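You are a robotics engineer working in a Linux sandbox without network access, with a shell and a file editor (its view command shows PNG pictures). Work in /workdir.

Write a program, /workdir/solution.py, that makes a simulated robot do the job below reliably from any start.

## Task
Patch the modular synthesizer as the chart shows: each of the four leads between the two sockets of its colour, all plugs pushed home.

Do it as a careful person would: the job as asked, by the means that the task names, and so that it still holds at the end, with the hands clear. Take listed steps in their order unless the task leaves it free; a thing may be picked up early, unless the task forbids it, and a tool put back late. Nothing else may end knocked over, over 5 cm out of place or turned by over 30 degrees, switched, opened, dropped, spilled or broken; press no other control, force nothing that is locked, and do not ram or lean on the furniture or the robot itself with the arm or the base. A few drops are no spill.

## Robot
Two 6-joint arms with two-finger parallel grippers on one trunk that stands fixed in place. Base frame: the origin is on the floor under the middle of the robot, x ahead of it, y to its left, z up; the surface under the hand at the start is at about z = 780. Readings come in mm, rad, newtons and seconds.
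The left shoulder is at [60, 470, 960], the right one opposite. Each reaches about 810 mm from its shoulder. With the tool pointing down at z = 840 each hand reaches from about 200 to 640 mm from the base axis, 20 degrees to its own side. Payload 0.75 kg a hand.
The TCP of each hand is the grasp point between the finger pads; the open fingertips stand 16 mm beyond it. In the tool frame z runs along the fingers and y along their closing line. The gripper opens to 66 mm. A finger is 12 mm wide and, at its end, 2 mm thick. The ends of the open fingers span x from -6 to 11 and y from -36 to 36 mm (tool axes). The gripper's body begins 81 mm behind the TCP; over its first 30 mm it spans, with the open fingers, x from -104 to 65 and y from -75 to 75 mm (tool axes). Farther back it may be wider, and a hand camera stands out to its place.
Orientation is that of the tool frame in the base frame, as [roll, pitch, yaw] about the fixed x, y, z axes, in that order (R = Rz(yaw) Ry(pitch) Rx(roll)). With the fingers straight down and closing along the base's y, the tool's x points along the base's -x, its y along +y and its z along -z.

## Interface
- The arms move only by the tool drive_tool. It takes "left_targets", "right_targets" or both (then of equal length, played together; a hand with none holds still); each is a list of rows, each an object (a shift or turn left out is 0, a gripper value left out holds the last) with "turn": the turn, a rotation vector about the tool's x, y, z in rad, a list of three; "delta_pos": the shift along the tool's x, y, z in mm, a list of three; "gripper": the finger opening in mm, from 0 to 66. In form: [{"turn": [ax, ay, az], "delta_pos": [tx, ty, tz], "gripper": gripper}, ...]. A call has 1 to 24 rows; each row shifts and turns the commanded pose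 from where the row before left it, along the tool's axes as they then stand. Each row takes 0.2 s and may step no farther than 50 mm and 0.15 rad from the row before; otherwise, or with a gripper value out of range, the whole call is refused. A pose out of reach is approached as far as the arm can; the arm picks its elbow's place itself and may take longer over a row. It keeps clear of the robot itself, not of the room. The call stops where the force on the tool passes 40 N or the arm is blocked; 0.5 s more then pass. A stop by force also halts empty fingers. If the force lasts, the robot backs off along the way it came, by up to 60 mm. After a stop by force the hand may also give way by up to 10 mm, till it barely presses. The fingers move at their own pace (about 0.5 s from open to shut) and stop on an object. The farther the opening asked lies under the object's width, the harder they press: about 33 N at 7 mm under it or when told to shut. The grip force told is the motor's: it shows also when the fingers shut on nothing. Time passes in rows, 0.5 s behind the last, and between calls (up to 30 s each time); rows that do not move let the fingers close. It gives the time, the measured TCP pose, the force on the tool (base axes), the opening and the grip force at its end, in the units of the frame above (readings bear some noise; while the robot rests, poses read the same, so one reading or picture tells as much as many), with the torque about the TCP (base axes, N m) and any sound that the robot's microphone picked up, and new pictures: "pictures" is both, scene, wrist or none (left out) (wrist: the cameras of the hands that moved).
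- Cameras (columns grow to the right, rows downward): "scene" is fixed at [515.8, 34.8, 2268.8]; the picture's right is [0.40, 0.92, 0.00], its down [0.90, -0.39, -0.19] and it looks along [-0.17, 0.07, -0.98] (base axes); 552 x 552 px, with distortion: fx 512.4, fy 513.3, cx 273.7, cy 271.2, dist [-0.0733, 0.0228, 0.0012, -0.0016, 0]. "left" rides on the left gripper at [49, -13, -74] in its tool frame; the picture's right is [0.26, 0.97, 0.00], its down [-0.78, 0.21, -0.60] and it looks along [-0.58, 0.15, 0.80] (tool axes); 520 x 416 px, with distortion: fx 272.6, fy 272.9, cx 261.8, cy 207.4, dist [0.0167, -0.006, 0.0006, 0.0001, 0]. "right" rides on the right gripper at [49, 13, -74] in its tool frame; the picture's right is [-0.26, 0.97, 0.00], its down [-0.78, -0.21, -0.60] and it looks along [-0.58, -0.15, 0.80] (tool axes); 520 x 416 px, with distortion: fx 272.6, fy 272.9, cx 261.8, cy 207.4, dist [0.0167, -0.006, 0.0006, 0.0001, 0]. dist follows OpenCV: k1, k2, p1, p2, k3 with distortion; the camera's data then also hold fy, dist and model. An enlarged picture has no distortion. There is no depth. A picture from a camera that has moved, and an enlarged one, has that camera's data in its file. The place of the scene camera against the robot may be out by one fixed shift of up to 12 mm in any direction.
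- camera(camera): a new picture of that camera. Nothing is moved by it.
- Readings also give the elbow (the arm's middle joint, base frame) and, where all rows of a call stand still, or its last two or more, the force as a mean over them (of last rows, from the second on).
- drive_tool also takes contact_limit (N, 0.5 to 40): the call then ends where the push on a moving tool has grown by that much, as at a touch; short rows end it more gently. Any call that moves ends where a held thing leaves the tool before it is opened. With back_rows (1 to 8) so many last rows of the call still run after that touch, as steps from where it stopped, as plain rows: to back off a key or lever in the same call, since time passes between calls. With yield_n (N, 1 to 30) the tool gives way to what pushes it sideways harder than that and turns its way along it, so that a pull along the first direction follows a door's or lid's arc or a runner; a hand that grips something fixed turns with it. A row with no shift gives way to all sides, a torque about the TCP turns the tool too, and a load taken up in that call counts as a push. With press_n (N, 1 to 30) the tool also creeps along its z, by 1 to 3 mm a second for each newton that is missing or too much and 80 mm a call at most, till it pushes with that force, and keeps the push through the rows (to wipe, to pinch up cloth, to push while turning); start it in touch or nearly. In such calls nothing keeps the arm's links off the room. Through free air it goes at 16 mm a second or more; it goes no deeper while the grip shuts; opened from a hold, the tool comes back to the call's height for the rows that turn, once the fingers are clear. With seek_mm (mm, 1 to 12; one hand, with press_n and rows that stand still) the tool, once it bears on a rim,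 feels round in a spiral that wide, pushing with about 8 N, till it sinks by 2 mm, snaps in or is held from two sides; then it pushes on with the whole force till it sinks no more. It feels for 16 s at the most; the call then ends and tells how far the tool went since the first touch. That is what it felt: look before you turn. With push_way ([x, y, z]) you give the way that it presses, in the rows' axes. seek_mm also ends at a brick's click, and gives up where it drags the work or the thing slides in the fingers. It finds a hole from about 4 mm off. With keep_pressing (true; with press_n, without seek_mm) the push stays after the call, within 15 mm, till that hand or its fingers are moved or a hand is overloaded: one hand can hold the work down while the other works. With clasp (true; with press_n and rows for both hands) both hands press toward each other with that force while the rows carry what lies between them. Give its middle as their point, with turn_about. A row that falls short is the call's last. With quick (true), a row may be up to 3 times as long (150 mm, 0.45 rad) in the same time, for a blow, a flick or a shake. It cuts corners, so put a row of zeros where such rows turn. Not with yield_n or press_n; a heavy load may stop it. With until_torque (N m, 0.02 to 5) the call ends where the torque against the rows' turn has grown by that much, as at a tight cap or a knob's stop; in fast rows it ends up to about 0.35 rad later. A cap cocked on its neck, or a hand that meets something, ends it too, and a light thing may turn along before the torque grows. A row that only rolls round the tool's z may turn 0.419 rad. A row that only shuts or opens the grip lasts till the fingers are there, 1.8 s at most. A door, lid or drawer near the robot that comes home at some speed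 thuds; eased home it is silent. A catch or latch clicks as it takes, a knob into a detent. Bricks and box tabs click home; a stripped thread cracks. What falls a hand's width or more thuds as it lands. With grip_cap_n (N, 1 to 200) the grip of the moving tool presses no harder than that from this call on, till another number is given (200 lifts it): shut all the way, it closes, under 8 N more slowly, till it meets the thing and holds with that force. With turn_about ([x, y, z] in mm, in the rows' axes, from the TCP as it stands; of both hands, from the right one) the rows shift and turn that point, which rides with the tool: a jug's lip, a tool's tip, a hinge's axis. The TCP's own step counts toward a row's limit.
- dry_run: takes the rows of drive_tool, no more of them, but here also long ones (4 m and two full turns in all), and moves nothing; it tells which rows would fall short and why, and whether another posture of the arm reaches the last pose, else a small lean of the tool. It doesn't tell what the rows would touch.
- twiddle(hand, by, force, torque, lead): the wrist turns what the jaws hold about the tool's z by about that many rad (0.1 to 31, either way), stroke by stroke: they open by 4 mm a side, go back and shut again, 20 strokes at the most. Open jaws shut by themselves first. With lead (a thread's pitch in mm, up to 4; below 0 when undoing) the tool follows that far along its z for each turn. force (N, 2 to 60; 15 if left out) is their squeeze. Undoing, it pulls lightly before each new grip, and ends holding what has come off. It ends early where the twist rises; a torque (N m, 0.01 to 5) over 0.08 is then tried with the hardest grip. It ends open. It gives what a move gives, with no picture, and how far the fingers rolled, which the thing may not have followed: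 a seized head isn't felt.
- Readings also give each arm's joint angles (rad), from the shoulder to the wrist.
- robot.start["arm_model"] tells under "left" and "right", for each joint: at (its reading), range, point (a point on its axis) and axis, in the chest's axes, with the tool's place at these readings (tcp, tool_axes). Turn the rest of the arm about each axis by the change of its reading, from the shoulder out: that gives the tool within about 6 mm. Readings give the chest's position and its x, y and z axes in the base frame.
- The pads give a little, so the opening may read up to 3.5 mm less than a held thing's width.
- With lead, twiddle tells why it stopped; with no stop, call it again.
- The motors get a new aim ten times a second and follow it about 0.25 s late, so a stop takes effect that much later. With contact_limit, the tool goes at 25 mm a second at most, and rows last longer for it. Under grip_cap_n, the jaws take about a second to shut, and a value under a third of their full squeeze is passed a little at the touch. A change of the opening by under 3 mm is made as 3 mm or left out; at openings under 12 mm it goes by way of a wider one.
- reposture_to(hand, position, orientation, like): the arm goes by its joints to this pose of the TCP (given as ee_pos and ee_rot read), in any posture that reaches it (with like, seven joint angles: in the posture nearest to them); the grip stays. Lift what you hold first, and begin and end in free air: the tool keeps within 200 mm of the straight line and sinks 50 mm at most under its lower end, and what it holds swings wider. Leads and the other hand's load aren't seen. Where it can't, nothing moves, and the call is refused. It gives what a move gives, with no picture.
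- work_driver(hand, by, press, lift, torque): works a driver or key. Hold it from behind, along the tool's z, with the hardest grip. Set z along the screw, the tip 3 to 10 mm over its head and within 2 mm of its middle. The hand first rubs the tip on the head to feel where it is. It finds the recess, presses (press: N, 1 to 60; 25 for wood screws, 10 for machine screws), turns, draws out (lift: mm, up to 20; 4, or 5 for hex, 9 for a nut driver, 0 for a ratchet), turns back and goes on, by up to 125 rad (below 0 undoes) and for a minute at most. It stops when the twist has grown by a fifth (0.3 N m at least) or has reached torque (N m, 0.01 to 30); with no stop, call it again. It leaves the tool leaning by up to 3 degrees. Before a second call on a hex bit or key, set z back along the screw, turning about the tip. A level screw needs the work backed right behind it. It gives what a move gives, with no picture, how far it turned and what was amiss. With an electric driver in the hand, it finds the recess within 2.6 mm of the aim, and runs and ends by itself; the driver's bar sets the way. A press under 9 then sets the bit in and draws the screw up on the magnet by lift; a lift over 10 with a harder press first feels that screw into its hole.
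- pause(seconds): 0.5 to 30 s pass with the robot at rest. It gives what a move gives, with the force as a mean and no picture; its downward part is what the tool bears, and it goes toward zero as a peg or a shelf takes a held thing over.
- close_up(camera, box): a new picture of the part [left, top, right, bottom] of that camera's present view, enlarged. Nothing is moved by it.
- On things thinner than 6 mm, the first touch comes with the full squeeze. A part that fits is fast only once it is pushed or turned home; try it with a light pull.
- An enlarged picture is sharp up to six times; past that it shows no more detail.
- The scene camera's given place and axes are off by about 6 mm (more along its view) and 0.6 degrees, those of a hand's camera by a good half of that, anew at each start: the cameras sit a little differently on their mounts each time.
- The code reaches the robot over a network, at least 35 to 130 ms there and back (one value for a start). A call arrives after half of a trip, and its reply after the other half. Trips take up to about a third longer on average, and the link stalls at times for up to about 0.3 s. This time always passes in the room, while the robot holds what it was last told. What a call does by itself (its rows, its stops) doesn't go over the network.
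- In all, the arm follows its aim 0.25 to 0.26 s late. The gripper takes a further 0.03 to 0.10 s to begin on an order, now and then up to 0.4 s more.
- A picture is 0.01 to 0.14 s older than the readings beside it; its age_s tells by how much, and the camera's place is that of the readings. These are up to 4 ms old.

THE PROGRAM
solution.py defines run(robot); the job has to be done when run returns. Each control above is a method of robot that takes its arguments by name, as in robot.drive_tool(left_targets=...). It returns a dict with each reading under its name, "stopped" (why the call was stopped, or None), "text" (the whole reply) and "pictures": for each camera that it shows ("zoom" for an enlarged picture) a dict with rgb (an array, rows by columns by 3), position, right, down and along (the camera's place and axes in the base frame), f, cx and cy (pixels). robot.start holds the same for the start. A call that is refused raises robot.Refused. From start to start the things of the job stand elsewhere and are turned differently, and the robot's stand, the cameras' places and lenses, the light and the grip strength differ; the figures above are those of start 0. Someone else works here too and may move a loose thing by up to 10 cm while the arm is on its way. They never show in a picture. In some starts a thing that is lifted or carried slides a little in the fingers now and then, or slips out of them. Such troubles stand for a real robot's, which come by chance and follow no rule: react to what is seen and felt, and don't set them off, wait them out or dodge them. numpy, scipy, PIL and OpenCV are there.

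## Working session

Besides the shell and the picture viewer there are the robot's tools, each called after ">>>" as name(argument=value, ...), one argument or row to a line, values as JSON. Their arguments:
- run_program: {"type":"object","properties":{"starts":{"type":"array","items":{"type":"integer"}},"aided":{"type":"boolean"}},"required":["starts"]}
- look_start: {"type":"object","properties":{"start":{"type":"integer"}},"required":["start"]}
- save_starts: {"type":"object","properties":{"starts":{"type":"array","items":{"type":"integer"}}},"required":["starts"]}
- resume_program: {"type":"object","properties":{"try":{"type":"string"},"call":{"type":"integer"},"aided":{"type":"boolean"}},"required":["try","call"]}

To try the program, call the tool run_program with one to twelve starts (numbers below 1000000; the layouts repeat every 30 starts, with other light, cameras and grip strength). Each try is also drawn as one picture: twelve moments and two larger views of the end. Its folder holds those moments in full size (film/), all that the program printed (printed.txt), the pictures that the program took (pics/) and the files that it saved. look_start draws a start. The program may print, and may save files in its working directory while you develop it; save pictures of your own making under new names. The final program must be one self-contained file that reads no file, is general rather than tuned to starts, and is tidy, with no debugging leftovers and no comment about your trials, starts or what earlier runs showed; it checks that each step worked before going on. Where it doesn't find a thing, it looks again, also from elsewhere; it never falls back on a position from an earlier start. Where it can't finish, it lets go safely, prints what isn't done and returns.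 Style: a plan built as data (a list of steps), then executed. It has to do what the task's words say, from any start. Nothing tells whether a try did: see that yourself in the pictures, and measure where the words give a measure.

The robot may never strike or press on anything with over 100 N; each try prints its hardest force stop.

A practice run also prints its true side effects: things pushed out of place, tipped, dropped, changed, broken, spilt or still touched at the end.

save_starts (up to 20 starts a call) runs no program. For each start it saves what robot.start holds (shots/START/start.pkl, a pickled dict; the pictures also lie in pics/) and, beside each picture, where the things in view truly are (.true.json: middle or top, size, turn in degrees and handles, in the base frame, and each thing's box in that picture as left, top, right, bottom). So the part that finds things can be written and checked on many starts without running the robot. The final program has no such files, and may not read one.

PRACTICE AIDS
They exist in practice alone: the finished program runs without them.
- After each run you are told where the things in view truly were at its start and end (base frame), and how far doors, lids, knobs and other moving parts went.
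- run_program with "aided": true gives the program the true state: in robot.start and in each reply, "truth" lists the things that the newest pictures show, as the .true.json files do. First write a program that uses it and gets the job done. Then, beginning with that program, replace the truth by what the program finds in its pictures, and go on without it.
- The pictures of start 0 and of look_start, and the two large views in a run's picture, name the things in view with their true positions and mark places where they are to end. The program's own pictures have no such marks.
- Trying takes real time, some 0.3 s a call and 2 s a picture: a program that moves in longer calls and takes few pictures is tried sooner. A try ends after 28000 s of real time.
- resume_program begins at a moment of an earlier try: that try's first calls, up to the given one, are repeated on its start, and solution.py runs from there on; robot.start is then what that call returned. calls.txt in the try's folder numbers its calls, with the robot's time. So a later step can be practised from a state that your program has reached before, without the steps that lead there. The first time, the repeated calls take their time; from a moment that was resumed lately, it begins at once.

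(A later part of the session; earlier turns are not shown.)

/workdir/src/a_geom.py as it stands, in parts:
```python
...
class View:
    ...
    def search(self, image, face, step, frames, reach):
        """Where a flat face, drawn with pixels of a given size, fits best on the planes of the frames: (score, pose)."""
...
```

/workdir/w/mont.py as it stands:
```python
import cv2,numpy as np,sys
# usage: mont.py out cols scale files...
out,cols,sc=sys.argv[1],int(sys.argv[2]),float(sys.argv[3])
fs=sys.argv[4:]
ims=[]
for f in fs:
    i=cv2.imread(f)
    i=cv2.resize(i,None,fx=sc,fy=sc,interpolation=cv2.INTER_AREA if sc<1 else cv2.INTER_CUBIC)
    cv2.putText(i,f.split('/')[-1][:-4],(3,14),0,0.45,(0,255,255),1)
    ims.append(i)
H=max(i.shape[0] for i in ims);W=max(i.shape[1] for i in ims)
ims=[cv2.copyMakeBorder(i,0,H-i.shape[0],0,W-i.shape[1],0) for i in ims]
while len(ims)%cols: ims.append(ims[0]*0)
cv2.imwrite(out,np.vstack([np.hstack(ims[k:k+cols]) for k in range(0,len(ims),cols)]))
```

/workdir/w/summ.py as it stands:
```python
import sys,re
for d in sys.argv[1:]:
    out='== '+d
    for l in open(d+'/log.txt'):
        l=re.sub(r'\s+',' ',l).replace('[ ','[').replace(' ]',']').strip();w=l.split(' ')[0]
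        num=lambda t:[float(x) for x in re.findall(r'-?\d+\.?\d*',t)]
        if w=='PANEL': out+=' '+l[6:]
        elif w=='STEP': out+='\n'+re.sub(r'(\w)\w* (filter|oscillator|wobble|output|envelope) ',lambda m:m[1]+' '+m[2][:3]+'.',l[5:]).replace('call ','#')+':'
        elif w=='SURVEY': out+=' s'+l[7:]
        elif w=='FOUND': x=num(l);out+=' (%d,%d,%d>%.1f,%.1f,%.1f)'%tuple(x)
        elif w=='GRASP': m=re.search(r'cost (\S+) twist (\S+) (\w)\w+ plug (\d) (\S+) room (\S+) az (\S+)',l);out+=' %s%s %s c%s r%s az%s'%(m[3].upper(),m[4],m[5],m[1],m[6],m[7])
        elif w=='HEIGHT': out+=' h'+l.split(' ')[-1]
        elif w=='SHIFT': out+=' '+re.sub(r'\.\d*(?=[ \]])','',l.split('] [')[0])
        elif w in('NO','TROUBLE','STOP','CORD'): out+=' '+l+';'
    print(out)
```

```bash
cd /workdir; python w/summ.py runs/029_start{0,2,5} | cut -c1-260 | awk '{k=$1 $2; if(c[k]++<3 || /^==/)print; if(/^==/) delete c}'
```

```text
== runs/029_start0 [362. 34. 830.]
r fil.in #31: s1 (-261,-25,-44>0.9,0.4,0.0) (-242,-65,-44>0.9,0.4,0.0) L0 A60 c3.0 r1.6 az24 h-0.11
r osc.out #88: s2 (-187,-45,-31>-0.4,-0.6,-0.7) L0 A45 c0.6 r2.8 az-96 h0.26
g fil.sweep #137: s3 (-227,75,-44>1.0,-0.0,0.0) (-229,31,-44>1.0,-0.0,-0.0) L1 B38 c6.7 r0.7 az48 SHIFT cost 1 left B90 to [-215 -35 -42. s4 (-225,74,-44>1.0,0.2,-0.0) L0 B38 c4.2 r1.4 az48 h0.17
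g wob.sine #214: s5 (-189,-42,-30>-0.5,-0.5,-0.7) L0 A45 c0.5 r2.2 az-96 h0.1
y fil.out #265: s6 (256,-129,-44>-1.0,0.3,-0.0) (269,-87,-44>-1.0,0.3,-0.0) R1 A60 c4.9 r0.7 az12 hNone
y out.in #331: s7 (186,-68,-32>0.4,-0.6,-0.7) R0 A45 c0.6 r2.4 az96 h0.26
b env.out #393: s8 (238,15,-44>-1.0,-0.1,-0.0) (235,58,-44>-1.0,-0.1,-0.0) R0 A52 c3.6 r1.6 az-36 h0.02
b out.level #448: s9 (172,71,-31>0.7,0.1,-0.7) R0 A70 c3.6 r1.2 az96 h0.21
inspect #512: s10 h0.39 h0.47 h7.89 hNone hNone hNone h0.5 hNone hNone hNone h0.42 hNone hNone h0.19 h0.12 h0.58
reseat y fil.out: s11 (15,-27,21>0.0,0.0,-1.0) R0 A52 c0.6 r2.8 az24 TROUBLE the plug is not in the fingers ['grip', 'check_grip'];
reseat y fil.out: s12 (15,-27,21>0.0,0.0,-1.0) R0 A45 c0.3 r2.2 az12 h7.39
inspect #622: s13 h1.83 h0.65 h0.57 hNone hNone hNone h7.13 h0.42 hNone hNone h0.24 h0.22 h0.4
reseat r fil.in: s14 (-14,-12,15>0.0,0.0,-1.0) L0 A45 c0.9 r2.2 az-120 h0.68
reseat y fil.out: s15 (15,-27,20>0.0,0.0,-1.0) L0 A45 c0.1 r2.2 az12 h0.54
inspect #717: s16 h0.62 h0.58 hNone hNone hNone h0.39 h9.66 h0.77 hNone hNone h0.27 h0.17 h0.4
== runs/029_start2 [432. -134. 830.]
r fil.in #31: s1 (-230,-46,-44>1.0,-0.1,-0.0) (-227,-2,-44>1.0,-0.1,-0.0) L1 A52 c1.9 r1.6 az-24 STOP call 49 stopped in row 5 (left hand): the held thing left the tool; the commanded pose is now the measured one; TROUBLE stopped in row 5 (left hand): the held
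r fil.in #55: s2 (-230,-46,-45>1.0,-0.1,0.0) (-221,-6,-44>1.0,-0.2,-0.0) L1 A60 c2.7 r1.7 az-24 h0.04
r osc.out #110: s3 (-187,-34,-30>-0.4,-0.6,-0.7) L0 A45 c0.5 r2.9 az-96 h0.31
g fil.sweep #159: s4 (-226,81,-44>1.0,-0.1,0.0) (-230,38,-44>1.0,-0.1,-0.0) L1 B45 c4.2 r1.6 az-24 h0.13
g wob.sine #214: s5 TROUBLE no loose green plug is to be seen ['plug_in', 'find_plugs'];
g wob.sine #246: s6 TROUBLE no loose green plug is to be seen ['plug_in', 'find_plugs'];
g wob.sine #272: s7 TROUBLE no loose green plug is to be seen ['plug_in', 'find_plugs'];
y fil.out #324: s9 (244,-106,-45>-1.0,-0.2,0.0) (252,-150,-44>-1.0,-0.2,0.0) R0 A52 c1.9 r1.4 az12 hNone
y out.in #381: s10 (184,-70,-31>0.3,-0.6,-0.7) R0 A45 c0.5 r2.2 az84 h0.28
b env.out #433: s11 (240,-3,-43>-0.9,-0.5,0.0) (260,-42,-43>-0.9,-0.5,-0.0) R1 A52 c3.7 r1.4 az-24 TROUBLE the plug in the fingers cannot be made out ['insert', 'watch'];
b env.out #470: s12 (256,-47,-44>-1.0,-0.2,-0.0) (203,-32,-44>-0.8,-0.7,-0.0) R1 B60 c3.7 r1.9 az84 h0.27
b out.level #527: s13 (92,-78,-42>0.9,-0.3,-0.1) NO GRASP; SHIFT NONE TROUBLE the blue plug cannot be taken as it lies ['attempt', 'plug_in'];
b out.level #537: s14 (92,-78,-42>0.9,-0.3,-0.1) NO GRASP; SHIFT NONE TROUBLE the blue plug cannot be taken as it lies ['attempt', 'plug_in'];
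b out.level #547: s15 (92,-78,-42>0.9,-0.3,-0.1) NO GRASP; SHIFT NONE TROUBLE the blue plug cannot be taken as it lies ['attempt', 'plug_in'];
inspect #567: s17 h0.2 hNone hNone h0.66 h0.49 h0.44 h0.44 h0.32
inspect #761: s24 h0.19 h0.3 hNone h0.63 h0.11 hNone hNone hNone h0.38 h0.45 hNone hNone
g fil.sweep #803: s25 TROUBLE no loose green plug is to be seen ['plug_in', 'find_plugs'];
g fil.sweep #835: s26 TROUBLE no loose green plug is to be seen ['plug_in', 'find_plugs'];
inspect #971: s33 h0.18 h0.29 h0.57 h0.05 h0.46 h0.32
== runs/029_start5 [525. -81. 830.]
g fil.sweep #31: s1 (-216,83,-44>1.0,0.1,-0.0) (-221,127,-44>1.0,0.1,0.0) L0 B45 c6.7 r1.5 az-72 SHIFT cost 2 left B60 to [-215 -35 -42. s2 (-220,123,-45>0.8,0.6,-0.0) L0 A60 c4.1 r1.2 az-24 h0.12
g wob.sine #110: s3 (-184,-49,-29>-0.4,-0.5,-0.7) L0 A52 c0.6 r3.2 az-84 h0.14
r fil.in #164: s4 (-255,-31,-45>1.0,-0.1,0.0) (-251,12,-45>1.0,-0.1,-0.0) L1 B45 c5.7 r1.3 az-60 h0.07
r osc.out #217: s5 (-185,-62,-44>-1.0,0.1,0.0) NO GRASP; SHIFT NONE TROUBLE the red plug cannot be taken as it lies ['attempt', 'plug_in'];
r osc.out #226: s6 (-185,-62,-45>-1.0,0.1,0.0) NO GRASP; SHIFT NONE TROUBLE the red plug cannot be taken as it lies ['attempt', 'plug_in'];
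r osc.out #235: s7 (-185,-62,-44>-1.0,0.1,0.0) NO GRASP; SHIFT cost 8 left B90 to [-245 5 -31.9 STOP call 256 stopped in row 10 (left hand): the held thing left the tool; the commanded pose is now the measured one; TROUBLE stopped in row 10 (left hand): the he
y fil.out #362: s11 (269,-101,-44>-1.0,-0.1,0.0) (264,-58,-44>-1.0,-0.1,0.0) R1 A52 c1.4 r1.7 az0 hNone
y out.in #418: s12 (190,-55,-31>0.5,-0.6,-0.7) R0 A45 c0.5 r2.1 az72 h0.31
b env.out #472: s13 (229,6,-45>-1.0,0.2,0.0) (239,49,-45>-1.0,0.2,-0.0) R0 A52 c3.8 r1.5 az-24 hNone
b out.level #532: s14 TROUBLE no loose blue plug is to be seen ['plug_in', 'find_plugs'];
b out.level #580: s15 (185,60,-23>0.6,0.0,-0.8) R0 A52 c1.0 r1.6 az72 TROUBLE the plug is not in the fingers ['grip', 'check_grip'];
b out.level #607: s16 (193,65,-29>0.7,0.1,-0.7) R0 A45 c1.3 r1.9 az84 h0.12
inspect #670: s17 h0.16 h6.68 hNone h1.75 h6.43 h0.25 h0.28 hNone h0.19 h0.21
reseat r fil.in: s18 (-14,-12,20>-0.0,-0.0,-1.0) R0 A30 c5.6 r1.2 az0 TROUBLE the red plug is no longer where it was ['grip', 'follow_plug'];
reseat r fil.in: s19 (-14,-12,20>-0.0,-0.0,-1.0) R0 A45 c5.1 r1.0 az0 TROUBLE the red plug is no longer where it was ['grip', 'follow_plug'];
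reseat r fil.in: s20 (-14,-12,20>-0.0,-0.0,-1.0) R0 A38 c5.6 r1.0 az60 TROUBLE the red plug is no longer where it was ['grip', 'follow_plug'];
reseat y fil.out: s22 (15,-27,15>-0.0,-0.0,-1.0) R0 A38 c1.2 r2.1 az12 hNone
reseat y out.in: s23 (104,-12,19>-0.0,-0.0,-1.0) R0 A38 c0.7 r1.8 az108 TROUBLE the yellow plug is no longer where it was ['grip', 'follow_plug'];
reseat y out.in: s24 (104,-12,19>-0.0,-0.0,-1.0) R0 A38 c0.8 r1.8 az108 TROUBLE the yellow plug is no longer where it was ['grip', 'follow_plug'];
inspect #824: s26 h-0.08 hNone h0.26 h-0.06 h1.74 hNone h0.37 hNone hNone h0.11 h0.49 hNone hNone h0.33
inspect #979: s31 h0.04 hNone h0.28 h-0.07 hNone h1.44 h0.32 hNone hNone h0.21 h0.37 hNone hNone h0.33
```

```bash
cd /workdir; python w/summ.py runs/029_start{9,14,17} | cut -c1-220 | awk '{k=$1 $2; if(c[k]++<2 || /^==/)print; if(/^==/) delete c}' | grep -v inspect
```

```text
== runs/029_start9 [343. -41. 830.]
g fil.sweep #31: s1 (-216,117,-44>1.0,0.1,-0.0) (-222,73,-44>1.0,0.1,0.0) L1 A52 c4.7 r1.5 az-96 h0.32
g wob.sine #98: s2 (-30,143,-38>0.5,0.8,-0.4) L0 B38 c3.8 r0.9 az-180 h0.14
r fil.in #149: s3 (-210,-65,-34>-0.6,-0.6,-0.6) L0 A45 c0.6 r1.9 az-120 h-0.13
r osc.out #201: s4 (-216,72,-41>-0.9,-0.3,-0.3) L0 B52 c5.4 r0.8 az-156 h0.27
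y fil.out #256: s5 (247,-34,-45>-1.0,-0.1,-0.0) (242,9,-45>-1.0,-0.1,0.0) R1 A52 c1.5 r1.5 az0 h0.24
y out.in #319: s6 (194,-21,-31>0.6,-0.4,-0.7) R0 A45 c0.5 r2.1 az96 h0.31
b env.out #371: s7 (243,99,-44>-1.0,-0.1,-0.0) (247,55,-44>-1.0,-0.1,-0.0) R1 B38 c5.0 r1.7 az-168 h0.32
b out.level #422: s8 (184,46,-41>0.2,0.9,-0.2) R0 A70 c6.6 r0.7 az108 SHIFT cost 2 right B75 to [245 5 -31.9 s9 (243,5,-42>0.6,0.8,-0.2) R0 A52 c0.8 r1.7 az120 hNone
== runs/029_start14 [380. 22. 830.]
r fil.in #31: s1 (-249,-135,-45>1.0,0.1,0.0) (-255,-92,-45>1.0,0.2,-0.0) L1 B45 c2.6 r1.0 az24 h-0.07
r osc.out #83: s2 (-189,-71,-34>-0.4,-0.7,-0.6) L0 A45 c0.7 r2.2 az-96 h0.16
g fil.sweep #132: s3 (-235,5,-44>0.9,-0.4,0.0) (-218,45,-44>0.9,-0.4,-0.0) L0 A60 c4.2 r1.5 az24 h0.22
g wob.sine #189: s4 (-177,60,-26>-0.6,0.1,-0.8) L0 A52 c0.5 r1.5 az-96 h0.17
y fil.out #242: s5 (146,-99,-44>-1.0,0.1,-0.0) (143,-143,-44>-1.0,0.1,-0.0) NO GRASP; SHIFT cost 3 right B75 to [215 -35 -42. s6 (205,-30,-44>-0.9,0.4,0.0) R0 A52 c2.4 r1.8 az0 h0.48
y out.in #328: s7 (164,-95,-33>-0.0,-0.8,-0.6) R0 A52 c0.8 r1.5 az12 h0.25
b env.out #388: s8 (226,45,-44>-1.0,0.2,-0.0) (218,2,-44>-1.0,0.2,-0.0) R0 A52 c1.4 r1.8 az-36 TROUBLE the plug in the fingers cannot be made out ['insert', 'watch'];
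b env.out #424: s9 (208,-5,-44>-1.0,0.2,-0.0) (225,45,-44>-1.0,0.1,-0.0) R1 A52 c2.0 r1.9 az-12 hNone
b out.level #479: s10 TROUBLE no loose blue plug is to be seen ['plug_in', 'find_plugs'];
b out.level #515: s11 TROUBLE no loose blue plug is to be seen ['plug_in', 'find_plugs'];
reseat g wob.sine: s20 (-132,-12,14>0.0,0.0,-1.0) L0 A45 c0.4 r2.6 az12 h0.16
== runs/029_start17 [531. -29. 830.]
g fil.sweep #31: s1 (-254,52,-45>1.0,0.1,-0.0) (-251,8,-45>1.0,0.1,0.0) L0 B52 c1.9 r1.3 az-0 h0.07
g wob.sine #82: s2 (-191,-2,-28>-0.6,-0.2,-0.8) L0 A45 c0.4 r2.9 az-84 h0.2
r fil.in #140: s3 (-239,-40,-45>1.0,-0.2,0.0) (-249,-83,-45>1.0,-0.2,0.0) L0 B38 c4.5 r1.1 az-84 h0.32
r osc.out #200: s4 (-66,-72,-41>-0.9,-0.1,-0.3) NO GRASP; SHIFT NONE TROUBLE the red plug cannot be taken as it lies ['attempt', 'plug_in'];
r osc.out #213: s5 (-66,-72,-41>-1.0,-0.1,-0.2) NO GRASP; SHIFT NONE TROUBLE the red plug cannot be taken as it lies ['attempt', 'plug_in'];
y fil.out #252: s8 (233,-91,-45>-1.0,-0.3,-0.0) (221,-49,-44>-1.0,-0.3,-0.0) R1 A52 c2.0 r1.6 az96 h0.29
y out.in #313: s9 (186,-36,-29>0.5,-0.5,-0.8) R0 A45 c0.4 r2.0 az72 h7.09
b env.out #377: s10 (251,40,-44>-0.8,-0.5,-0.0) (228,77,-44>-0.8,-0.5,-0.0) R0 B60 c6.5 r1.3 az-24 SHIFT cost 1 right B90 to [245 -35 -42. s11 (243,-36,-44>-1.0,-0.2,-0.0) R0 A52 c1.1 r1.9 az-24 hNone
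b out.level #462: s12 TROUBLE no loose blue plug is to be seen ['plug_in', 'find_plugs'];
b out.level #498: s13 TROUBLE no loose blue plug is to be seen ['plug_in', 'find_plugs'];
reseat r fil.in: s17 (-14,-12,20>0.0,0.0,-1.0) L0 A38 c1.4 r1.7 az-60 hNone
reseat y out.in: s18 (104,-12,22>0.0,0.0,-1.0) R0 A45 c0.2 r4.4 az108 hNone
reseat r fil.in: s28 (-14,-12,19>0.0,0.0,-1.0) L0 A30 c2.2 r1.6 az-72 STOP call 879 stopped in row 1 (left hand): the force on the tool passed its limit at 42 N (the readings are from after the stop); the commanded pose 
```

```bash
cd /workdir/runs; python ../w/mont.py ../w/t.png 3 0.8 029_start2/s04.png 029_start2/s05.png 029_start2/s13.png 029_start5/s04.png 029_start5/s05.png 029_start5/s14.png 029_start9/s02.png 029_start9/s04.png 029_start14/s10.png 029_start17/s03.png 029_start17/s04.png 029_start17/s12.png
```

```text
(no output)
```

View /workdir/w/t.png

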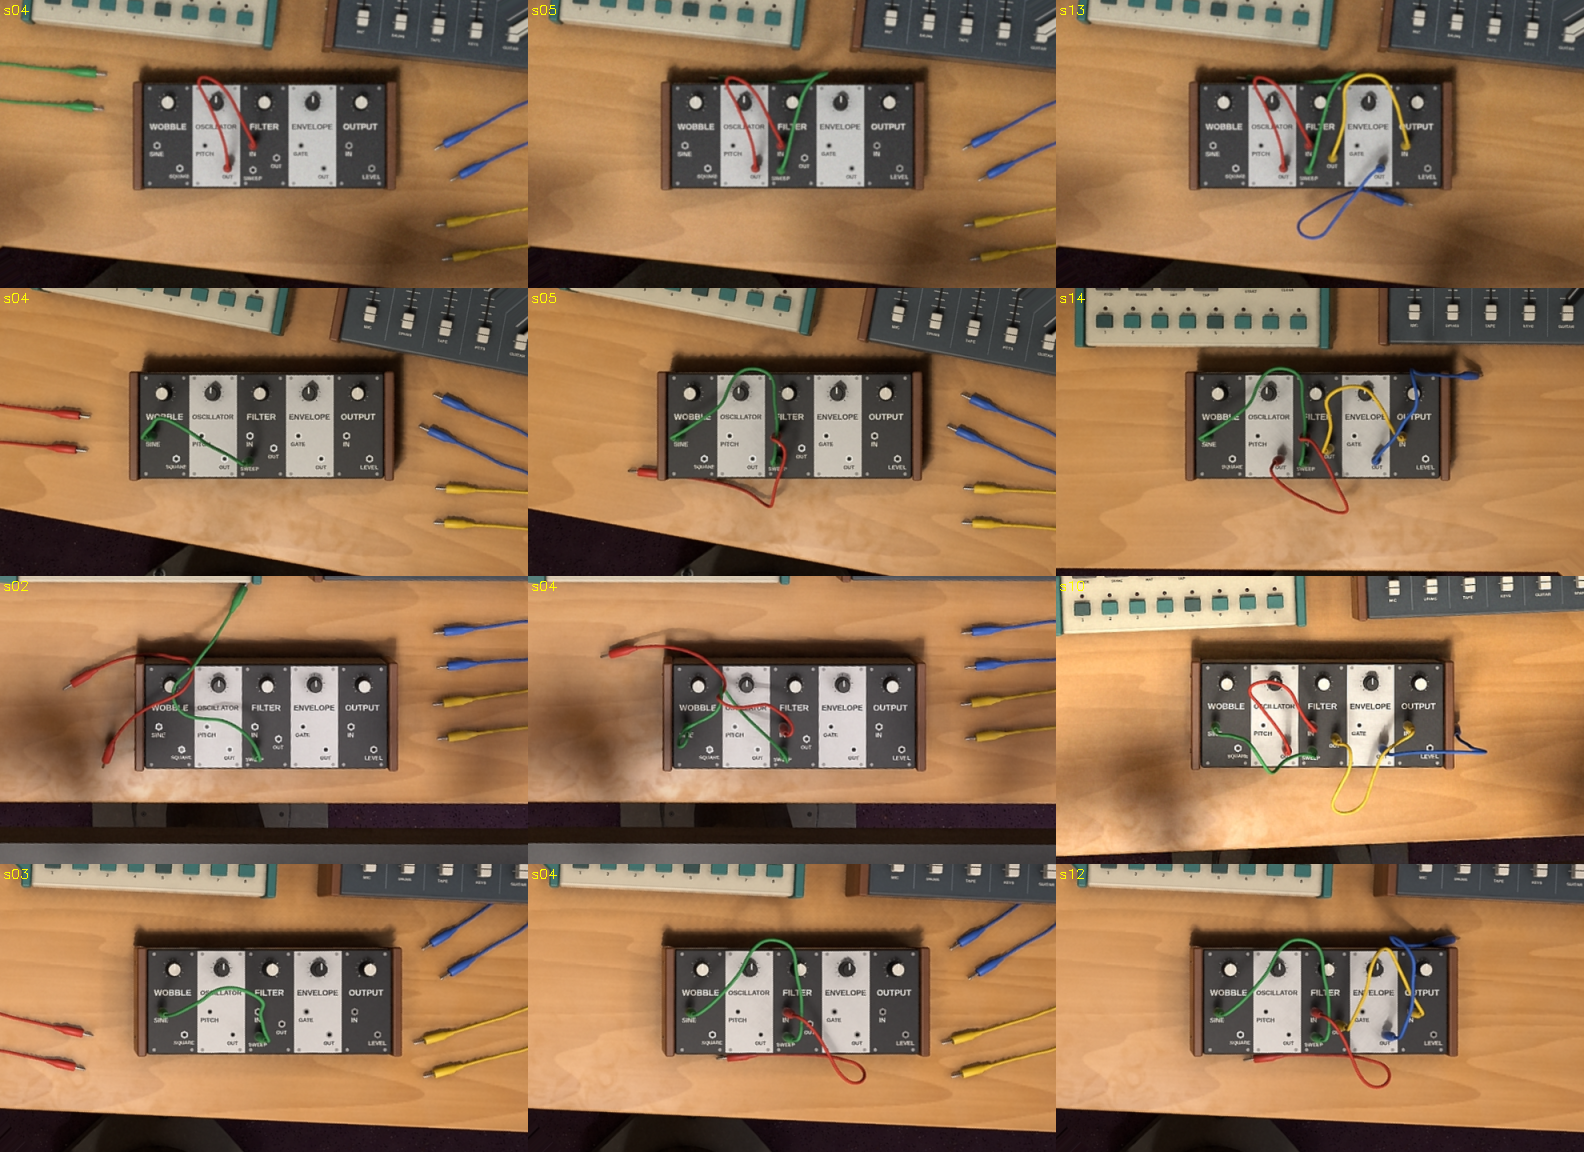

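```bash
cd /workdir; cat > w/land.py <<'E'
import sys,re,glob
rows=[]
for d in sys.argv[1:]:
    found=[];first={};col=None;done=set();last=None
    for l in open(d+'/log.txt'):
        l=l.strip();num=lambda t:[float(x) for x in re.findall(r'-?\d+\.?\d*',t)]
        if l.startswith('STEP'):
            col=l.split()[1];sock=' '.join(l.split()[2:4]);found=[];last=None
        elif l.startswith('SURVEY'): found=[]
        elif l.startswith('FOUND'):
            found.append(num(l))
            if col in first and col not in done: done.add(col);rows.append((*first[col],'-> (%d,%d,%d>%.1f,%.1f,%.1f)'%tuple(found[0])))
        elif l.startswith('TROUBLE no loose') and col in first and col not in done: done.add(col);rows.append((*first[col],'-> unseen'))
        elif l.startswith('GRASP'):
            m=re.search(r'twist (\S+) (\w)\w+ plug (\d) (\S+) room (\S+) az (\S+)',l);k=int(m[3]);p=found[k];o=found[1-k] if len(found)==2 else None
            sg=1 if p[0]<0 else -1
            last=(col,'?' if o is None else 'rear' if p[1]>o[1] else 'front',int(float(m[1]))*sg,d.split('/')[-1],sock,m[4],'P2 (%d,%d)'%tuple(o[:2]) if o else '','dir %.1f'%p[4])
        elif l.startswith('HEIGHT') and col not in first and last: first[col]=last
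for r in sorted(rows,key=lambda r:(r[1],r[2])): print(*r)
E
python w/land.py runs/028_* runs/029_*
```

```text
green ? -28 029_start0 filter sweep B38  dir 0.2 -> (-189,-42,-30>-0.5,-0.5,-0.7)
reseat ? -15 029_start17 red filter A38  dir 0.0 -> (104,-12,22>0.0,0.0,-1.0)
reseat ? -3 029_start0 yellow filter A45  dir 0.0 -> (-14,-12,15>0.0,0.0,-1.0)
reseat ? -3 029_start5 yellow filter A38  dir -0.0 -> (104,-12,19>-0.0,-0.0,-1.0)
blue ? 23 029_start17 envelope out A52  dir -0.2 -> unseen
red ? 30 029_start9 filter in A45  dir -0.6 -> (-216,72,-41>-0.9,-0.3,-0.3)
yellow ? 35 029_start14 filter out A52  dir 0.4 -> (164,-95,-33>-0.0,-0.8,-0.6)
blue ? 78 028_start2 envelope out A60  dir -0.8 -> (188,-18,-31>0.5,-0.6,-0.6)
green ? 108 029_start5 filter sweep A60  dir 0.6 -> (-184,-49,-29>-0.4,-0.5,-0.7)
green front -129 028_start5 filter sweep B45 P2 (-221,127) dir 0.1 -> (-211,25,-39>-0.5,0.8,-0.4)
green front -124 028_start0 filter sweep B45 P2 (-227,75) dir -0.0 -> (-24,17,9>0.4,0.8,-0.3)
blue front -88 029_start9 envelope out B38 P2 (243,99) dir -0.1 -> (184,46,-41>0.2,0.9,-0.2)
blue front -87 028_start9 envelope out B38 P2 (194,68) dir -0.1 -> (165,47,-44>-0.0,1.0,-0.2)
blue front 2 029_start0 envelope out A52 P2 (235,58) dir -0.1 -> (172,71,-31>0.7,0.1,-0.7)
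green front 3 029_start14 filter sweep A60 P2 (-218,45) dir -0.4 -> (-177,60,-26>-0.6,0.1,-0.8)
blue front 15 028_start0 envelope out A52 P2 (235,58) dir -0.1 -> (172,71,-32>0.7,0.1,-0.7)
blue front 46 029_start5 envelope out A52 P2 (239,49) dir 0.2 -> unseen
green front 71 029_start2 filter sweep B45 P2 (-226,81) dir -0.1 -> unseen
blue front 77 028_start5 envelope out A52 P2 (236,26) dir 0.4 -> (191,46,-28>0.7,-0.1,-0.7)
yellow front 115 028_start5 filter out A52 P2 (242,-83) dir 0.1 -> (179,-59,-41>0.1,-1.0,-0.3)
green front 125 029_start9 filter sweep A52 P2 (-216,117) dir 0.1 -> (-30,143,-38>0.5,0.8,-0.4)
red rear -150 029_start17 filter in B38 P2 (-249,-83) dir -0.2 -> (-66,-72,-41>-0.9,-0.1,-0.3)
red rear -144 029_start5 filter in B45 P2 (-255,-31) dir -0.1 -> (-185,-62,-44>-1.0,0.1,0.0)
blue rear -123 029_start2 envelope out B60 P2 (256,-47) dir -0.7 -> (92,-78,-42>0.9,-0.3,-0.1)
red rear 2 029_start14 filter in B45 P2 (-249,-135) dir 0.2 -> (-189,-71,-34>-0.4,-0.7,-0.6)
yellow rear 6 028_start9 filter out A52 P2 (247,-34) dir -0.1 -> (196,-23,-31>0.6,-0.5,-0.7)
red rear 10 029_start0 filter in A60 P2 (-242,-65) dir 0.4 -> (-187,-45,-31>-0.4,-0.6,-0.7)
red rear 11 028_start0 filter in A60 P2 (-242,-65) dir 0.4 -> (-187,-45,-30>-0.5,-0.6,-0.7)
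red rear 15 028_start9 filter in A52 P2 (-224,-26) dir -0.3 -> (-203,-20,-32>-0.7,-0.4,-0.6)
yellow rear 32 029_start9 filter out A52 P2 (247,-34) dir -0.1 -> (194,-21,-31>0.6,-0.4,-0.7)
blue rear 38 029_start14 envelope out A52 P2 (208,-5) dir 0.1 -> unseen
yellow rear 47 029_start2 filter out A52 P2 (252,-150) dir -0.2 -> (184,-70,-31>0.3,-0.6,-0.7)
yellow rear 55 029_start5 filter out A52 P2 (269,-101) dir -0.1 -> (190,-55,-31>0.5,-0.6,-0.7)
green rear 63 029_start17 filter sweep B52 P2 (-251,8) dir 0.1 -> (-191,-2,-28>-0.6,-0.2,-0.8)
yellow rear 66 029_start0 filter out A60 P2 (256,-129) dir 0.3 -> (186,-68,-32>0.4,-0.6,-0.7)
yellow rear 67 028_start0 filter out A60 P2 (256,-129) dir 0.3 -> (185,-64,-30>0.4,-0.6,-0.7)
red rear 72 029_start2 filter in A60 P2 (-230,-46) dir -0.2 -> (-187,-34,-30>-0.4,-0.6,-0.7)
red rear 80 028_start2 filter in B38 P2 (-230,-46) dir -0.1 -> (-185,-24,-28>-0.4,-0.5,-0.8)
red rear 92 028_start5 filter in B45 P2 (-255,-31) dir -0.1 -> (-192,-17,-31>-0.6,-0.5,-0.7)
yellow rear 114 028_start2 filter out A52 P2 (252,-150) dir -0.2 -> (185,-54,-30>0.4,-0.6,-0.7)
yellow rear 114 029_start17 filter out A52 P2 (233,-91) dir -0.3 -> (186,-36,-29>0.5,-0.5,-0.8)
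```

```bash
cd /workdir; for s in 0 5 17 2; do grep -B1 -E "^ HEIGHT.* (None|[1-9]\.[0-9]+)$" runs/029_start$s/log.txt | grep -E "fit .* height_in" | awk -v s=$s '{printf "runs/029_start%s/fits/%03d.png\n", s, $2}' | awk 'NR%3==1' | head -6; done > /tmp/l; python w/mont.py w/t.png 6 1 $(cat /tmp/l); grep -c SNAP runs/029_*/log.txt; grep -c "^  took" runs/029_*/log.txt
```

```text
runs/029_start0/log.txt:8
runs/029_start14/log.txt:7
runs/029_start17/log.txt:6
runs/029_start2/log.txt:7
runs/029_start5/log.txt:8
runs/029_start9/log.txt:8
runs/029_start0/log.txt:9
runs/029_start14/log.txt:9
runs/029_start17/log.txt:7
runs/029_start2/log.txt:9
runs/029_start5/log.txt:12
runs/029_start9/log.txt:9
```

View /workdir/w/t.png

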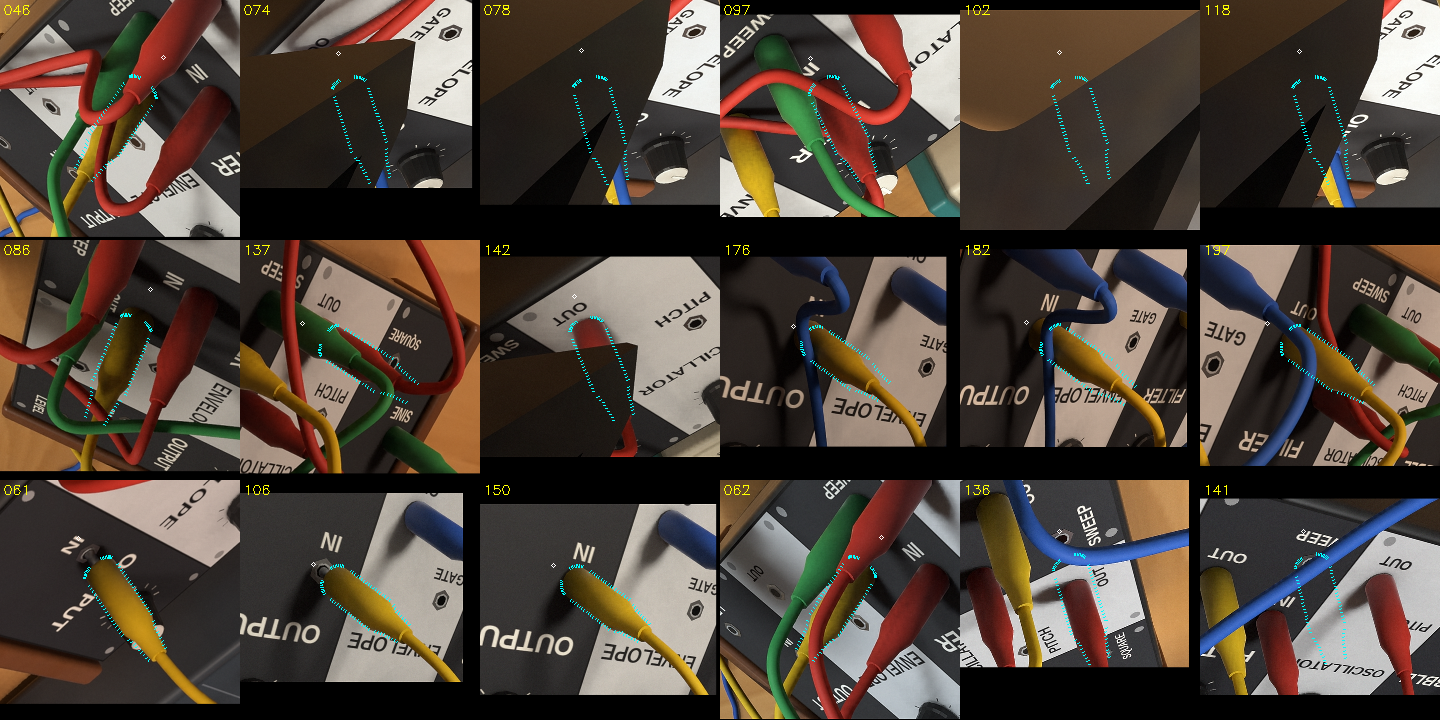

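```bash
cd /workdir; awk '/^STEP yellow output in/{p=1} p&&/^STEP blue/{exit} p' runs/029_start17/log.txt | grep -E "edge|held|took|HEIGHT" | tail -22 | cut -c1-150; python w/summ.py runs/029_start2 | grep "g wob" | tail -2 | cut -c1-400;  awk '/^STEP green wobble sine/{n++} n==6&&/^STEP blue/{exit} n==6' runs/029_start2/log.txt | grep -E "edge|held|took|HEIGHT" | tail -12 | cut -c1-150
```

```text
   edge F0 miss [-0.59 -0.24 -0.79] z 831.2 rot [-1.13 -2.   11.64] F [-1.7 -1.  -1.3]  
   edge F0 miss [0.43 0.38 2.29] z 831.0 rot [ 2.68 -4.83  8.09] F [-0.8 -1.9  4.4]  
   edge F0 miss [0.62 0.64 2.38] z 830.9 rot [ 7.6   0.01 -1.46] F [-1.8 -1.1  6.8]  
   edge F2 miss [0.62 0.74 2.6 ] z 831.0 rot [ 7.62  0.01 -2.46] F [-3.1 -2.4  8.8]  
   edge F2 miss [-0.34 -0.89 -2.29] z 829.7 rot [-6.67 -2.96  6.75] F [ 1.9  0.3 -1.4]  
   edge F2 miss [-0.21 -0.81 -2.29] z 829.7 rot [-6.9  -3.6   6.03] F [ 0.5 -0.1 -0.6]  
   edge F2 miss [ 0.07 -0.45  2.76] z 830.0 rot [-0.69 -5.08  0.59] F [-2.6 -1.9  9.2]  
   edge F2 miss [-1.45  0.05  1.91] z 829.9 rot [-0.6  -5.14  7.65] F [-6.6 -4.4  8.8]  
   edge F2 miss [-0.83  0.61  0.3 ] z 828.2 rot [-4.34 -4.49  5.95] F [-3.9 -2.3  4. ]  
   edge F2 miss [0.89 0.63 1.43] z 827.6 rot [ 1.14 -7.24  5.05] F [0.9 1.1 4.5]  
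   edge F2 miss [1.9  1.98 1.46] z 827.1 rot [ 3.73 -5.23 -3.15] F [5.5 4.6 0.5]  
   edge F5 miss [0.15 0.12 0.45] z 826.5 rot [-2.68 -4.36  4.73] F [-5.1 -3.9 10.8]  
   edge F7 miss [0.29 0.3  0.88] z 826.4 rot [ 1.16 -2.07  1.28] F [-0.5 -1.2 11.6]  
   edge F9 miss [0.2  0.33 0.59] z 826.0 rot [2.17 0.51 0.17] F [-1.8 -0.3 13.6]  
   edge F11 miss [0.5  0.04 0.8 ] z 825.8 rot [-0.04 -2.37  0.55] F [ 0.7 -0.3 15.5]  
   edge F13 miss [ 0.29 -0.02 -0.05] z 824.8 rot [ 3.29  1.54 -3.46] F [ 2.6  1.2 19.2]  
   edge F15 miss [0.34 0.03 1.  ] z 824.8 rot [ 2.75  0.27 -4.93] F [-3.3 -2.2 20.7]  
   edge F18 miss [ 0.42 -0.03  1.03] z 824.8 rot [-1.61 -3.31  2.09] F [-2.6 -2.1 24.4]  
   edge F21 miss [0.38 0.03 0.99] z 824.8 rot [ 0.86 -2.01  1.22] F [ 0.4 -1.6 27.6]  
   edge F24 miss [ 0.19 -0.11  0.79] z 824.6 rot [ 0.77 -1.98 -0.81] F [-0.1 -0.2 28.7]  
   edge F27 miss [-0.11 -1.09 -2.48] z 821.1 rot [-0.57  3.6  -0.81] F [-3.6 -2.1 32.3]  
 HEIGHT output in 7.09
g wob.sine #595: s18 (-13,-42,16>0.0,0.0,-1.0) R0 A45 c0.6 r1.7 az-12 TROUBLE the plug is not in the fingers ['take', 'check_grip'];
g wob.sine #641: s19 (-12,-41,22>-0.0,-0.1,-1.0) R0 A45 c1.5 r2.1 az0 h0.21
   edge F2 miss [2.01 0.01 0.62] z 828.8 rot [-2.28 -3.27 -5.64] F [3.1 3.1 1. ]  
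   edge F2 miss [1.56 1.6  1.19] z 828.0 rot [ 0.56 -3.57  3.19] F [2.  4.4 0. ]  
   edge F2 miss [-0.07  1.88  1.55] z 827.5 rot [4.41 0.1  0.72] F [0.5 2.9 2.2]  
   edge F2 miss [-1.24  0.77  1.86] z 827.4 rot [ 2.53  3.41 -2.4 ] F [-5.5 -7.5  6. ]  
   edge F5 miss [-0.1   0.02 -2.9 ] z 823.5 rot [-2.1  -1.48 -3.22] F [-1.2 -2.6  5.6]  
   edge F7 miss [-0.07  0.07 -0.2 ] z 822.3 rot [-2.09 -1.51  2.78] F [-0.6  1.6  7.6]  
   edge F9 miss [0.03 0.16 0.31] z 821.6 rot [-2.09 -1.54  0.78] F [-2.2 -3.8 13.2]  
   edge F11 miss [0.03 0.26 0.6 ] z 821.2 rot [-2.09 -1.55  1.79] F [-0.4  0.5 14.7]  
   edge F13 miss [-0.14  0.19  0.61] z 820.8 rot [ 1.44 -1.99  0.33] F [ 0.1  1.7 16.1]  
   edge F15 miss [-0.15 -0.17 -3.39] z 816.4 rot [-5.44  0.6  -0.73] F [-3.5 -4.1 18.7] SNAP 
   edge F16 miss [-0.12 -0.14  0.95] z 816.4 rot [ 0.6  -4.22 -0.36] F [-0.2  2.5 17.6]  
 HEIGHT wobble sine 0.21
```

```bash
cd /workdir; cat > w/push.py <<'E'
import sys,re
for d in sys.argv[1:]:
    cur=[];pre=0;meas=0
    for l in open(d+'/log.txt'):
        m=re.search(r'edge F(\d+) .* z (\S+) rot',l)
        if l.startswith('  took'): cur=[];pre=0;meas=0
        if l.startswith('  held'): meas+=1
        if m:
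            if int(m[1])>=5: cur.append('%.0f%s'%(830.5-float(m[2]),'*' if 'SNAP' in l else ''))
            elif int(m[1])!=1: pre+=1
        if l.startswith(' HEIGHT') and cur: print(d[-3:],'m%d e%d'%(meas,pre),' '.join(cur),end=' | ');cur=[]
    print()
E
python w/push.py runs/029_* | sed 's/rt[0-9] //g; s/t1[0-9] //g'
```

```text
m2 e8 4 8 10 10 14* 14 | m2 e5 5 9 12 15* 15 | m2 e10 8 9 10 11 14* 14 | m2 e9 7 9 13* 14 | m2 e15 5 7 7 8 8 8 9 16* 18 | m2 e14 8 9 9 10 11 15* 18 | m2 e7 5 8 10 10 14* 14 | m2 e15 5 8 10 10 14* 14 | m2 e15 12 12 12 13 13 13 13 13 13 18 | m2 e15 13 14 14 14 14 14 14 16 16 16 | m2 e15 5 5 5 5 6 5 6 7 8 13 | 
m2 e7 7 8 9 13* 13 | m2 e6 8 9 10 15* 15 | m2 e8 8 8 9 14* 14 | m2 e7 9 9 9 10 14* 14 | m2 e13 5 8 10 14* 14 | m2 e12 4 8 8 9 10 10 15* 16 | m2 e8 5 8 9 10 14* 14 | m2 e8 14 14 14 14 14 14 14 14 14 14 | 
m2 e7 8 9 10 10 14* 14 | m2 e13 8 9 9 14* 14 | m2 e14 6 8 9 14* 14 | m2 e16 8 9 10 14* 14 | m2 e16 4 4 4 5 6 6 6 6 6 9 | m2 e13 6 9 10 10 15* 15 | m2 e13 12 12 12 12 12 13 13 15 23 23 | m2 e13 6 6 7 8 8 8 13* 14 | m2 e13 12 12 12 12 12 13 15 22 22 12 12 12 12 12 12 12 20 20 20 | 
m2 e7 5 8 11 15* 15 | m2 e6 5 8 10 14* 14 | m2 e9 6 8 9 14* 14 | m2 e9 7 8 10 10 14* 14 | m2 e7 7 9 12* 14 | m2 e6 7 9 10 11 15* 15 | m2 e12 7 8 9 9 10 14* 14 | 
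m2 e7 7 9 10 14* 14 | m2 e7 7 9 9 10 14* 14 | m2 e7 8 9 9 13* 14 | m2 e12 6 9 14* 15 | m2 e10 8 10 10 10 14* 14 | m2 e11 8 9 10 13* 14 | m2 e13 4 9 10 10 14* 14 | m2 e6 5 9 10 11 15* 15 | m2 e6 14 14 14 14 14 14 14 16 20 20 | m2 e6 14 14 14 14 14 14 14 16 18 22 | m2 e6 13 13 14 14 14 14 14 20 22 13 14 13 13 14 14 15 18 24 24 13 13 13 13 13 13 15 22 23 14 14 14 14 14 15 19 23 23 23 | 
m2 e12 8 8 9 9 9 10 10 10 16* 18 | m2 e7 7 8 9 13* 13 | m2 e6 7 8 9 14* 14 | m2 e8 6 7 9 9 13* 13 | m2 e14 7 8 10 10 10 14* 14 | m2 e6 7 9 10 12 14* 14 | m2 e7 8 9 10 10 15* 15 | m2 e10 5 8 10 13* 15 | 
```

```bash
cd /workdir; for s in 2 14; do awk '/^STEP blue env/{p=1} p&&/TROUBLE/{exit} p' runs/029_start$s/log.txt | grep -E "fit .*(measure|follow)|NOLOC|took|held" | cut -c1-150; done;  awk '/^STEP blue output/{p=1} p&&/TROUBLE/{exit} p' runs/029_start5/log.txt | grep -E "fit " | cut -c1-150 | head -12
```

```text
  fit 74 follow_plug blue [259.5 -42.6 -43.7] [-0.89 -0.45 -0.  ] moved [0.03 0.47 0.02] 0.1 deg [1.]
  fit 75 follow_plug blue [259.5 -42.5 -43.7] [-0.89 -0.45 -0.01] moved [ 0.11  0.03 -0.02] 0.1 deg [0.99]
  took [ 1.74 -0.   14.61] [0.79 0.   0.62] planned [ 1.76  0.   15.18] open 9.1
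  fit 76 measure blue [ 74.1 -38.3  41.1] [-0.01 -0.03 -1.  ] moved [ 1.88 -0.37  0.34] 2.0 deg [0.54 0.8 ]
  fit 77 measure blue [ 74.1 -38.2  41.1] [-0.01 -0.03 -1.  ] moved [-0.72  0.78  0.9 ] 5.0 deg [0.55 0.8 ]
  held NONE
  fit 59 follow_plug blue [225.7  45.6 -44.3] [-0.98  0.19 -0.01] moved [0.27 1.13 0.17] 0.3 deg [0.96]
  fit 60 follow_plug blue [225.8  45.4 -44.3] [-0.98  0.21 -0.01] moved [-0.13 -0.05  0.  ] 1.0 deg [0.77]
  took [ 1.15 -0.   15.28] [0.79 0.   0.62] planned [ 1.76  0.   15.18] open 9.1
  fit 61 measure blue [ 74.7 -38.7  44.7] [ 0.   -0.02 -1.  ] moved [ 0.37 -1.2   0.83] 1.1 deg [0.41 0.91]
  fit 62 measure blue [ 74.7 -38.8  44.7] [-0.   -0.02 -1.  ] moved [ 2.3  -2.58 -0.82] 12.2 deg [0.41 0.87]
  held NONE
  fit 103 sightlines blue [185.7  60.4 -47. ] [0.29 0.02 0.96] moved [ 0.3  -0.26  0.  ] 9.0 deg [0.79]
  fit 104 find_plugs blue [182.7  60.5 -22.4] [ 0.63  0.03 -0.78] moved [0.15 2.01 2.1 ] 3.6 deg [0.5  0.46 0.48]
  fit 105 find_plugs blue [184.   60.7 -24.1] [ 0.6   0.03 -0.8 ] moved [0.4  0.76 0.38] 3.8 deg [0.46 0.49 0.59 0.76]
  fit 106 sightlines blue [185.4  60.4 -42.1] [0.28 0.01 0.96] moved [ 0.19  0.54 -0.02] 8.1 deg [0.83]
  fit 107 sightlines blue [166.4  75.4 -48.6] [-0.89  0.39 -0.23] moved [-0.28 -2.1  -1.64] 7.2 deg [0.57]
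  fit 108 find_plugs blue [182.4  61.  -23.5] [ 0.6   0.03 -0.8 ] moved [-0.72  1.2   4.04] 16.4 deg [0.31 0.51 0.65]
  fit 109 sightlines blue [185.7  79.  -45. ] [-0.32 -0.41  0.85] moved [-0.13 -0.2  -0.11] 7.0 deg [0.72]
  fit 110 find_plugs blue [183.3  60.3 -22.6] [ 0.55  0.05 -0.83] moved [ 0.09  0.14 -0.12] 6.4 deg [0.35 0.47 0.57]
  fit 111 find_plugs blue [183.7  60.3 -21.9] [ 0.59  0.04 -0.81] moved [ 0.08 -0.31  0.62] 4.5 deg [0.37 0.48 0.67 0.66]
  fit 112 sightlines blue [162.4  66.  -46.2] [ 0.96 -0.16  0.21] moved [ 0.69 -0.37 -0.15] 0.9 deg [0.53]
  fit 113 sightlines blue [205.2 176.  -53.5] [-0.5  -0.84  0.21] moved [-2.49  1.39 -4.13] 16.1 deg [0.22]
  fit 114 sightlines blue [142.6 131.9 -49.3] [-0.01 -1.   -0.02] moved [-4.01 -2.39 -1.88] 10.8 deg [0.29]
```

```bash
cd /workdir/runs; python ../w/mont.py ../w/a.png 2 1 029_start2/fits/076.png 029_start14/fits/061.png; python ../w/mont.py ../w/b.png 1 1 029_start5/fits/105.png 029_start5/fits/111.png; python ../w/mont.py ../w/t.png 1 1 ../w/a.png ../w/b.png
```

```text
(no output)
```

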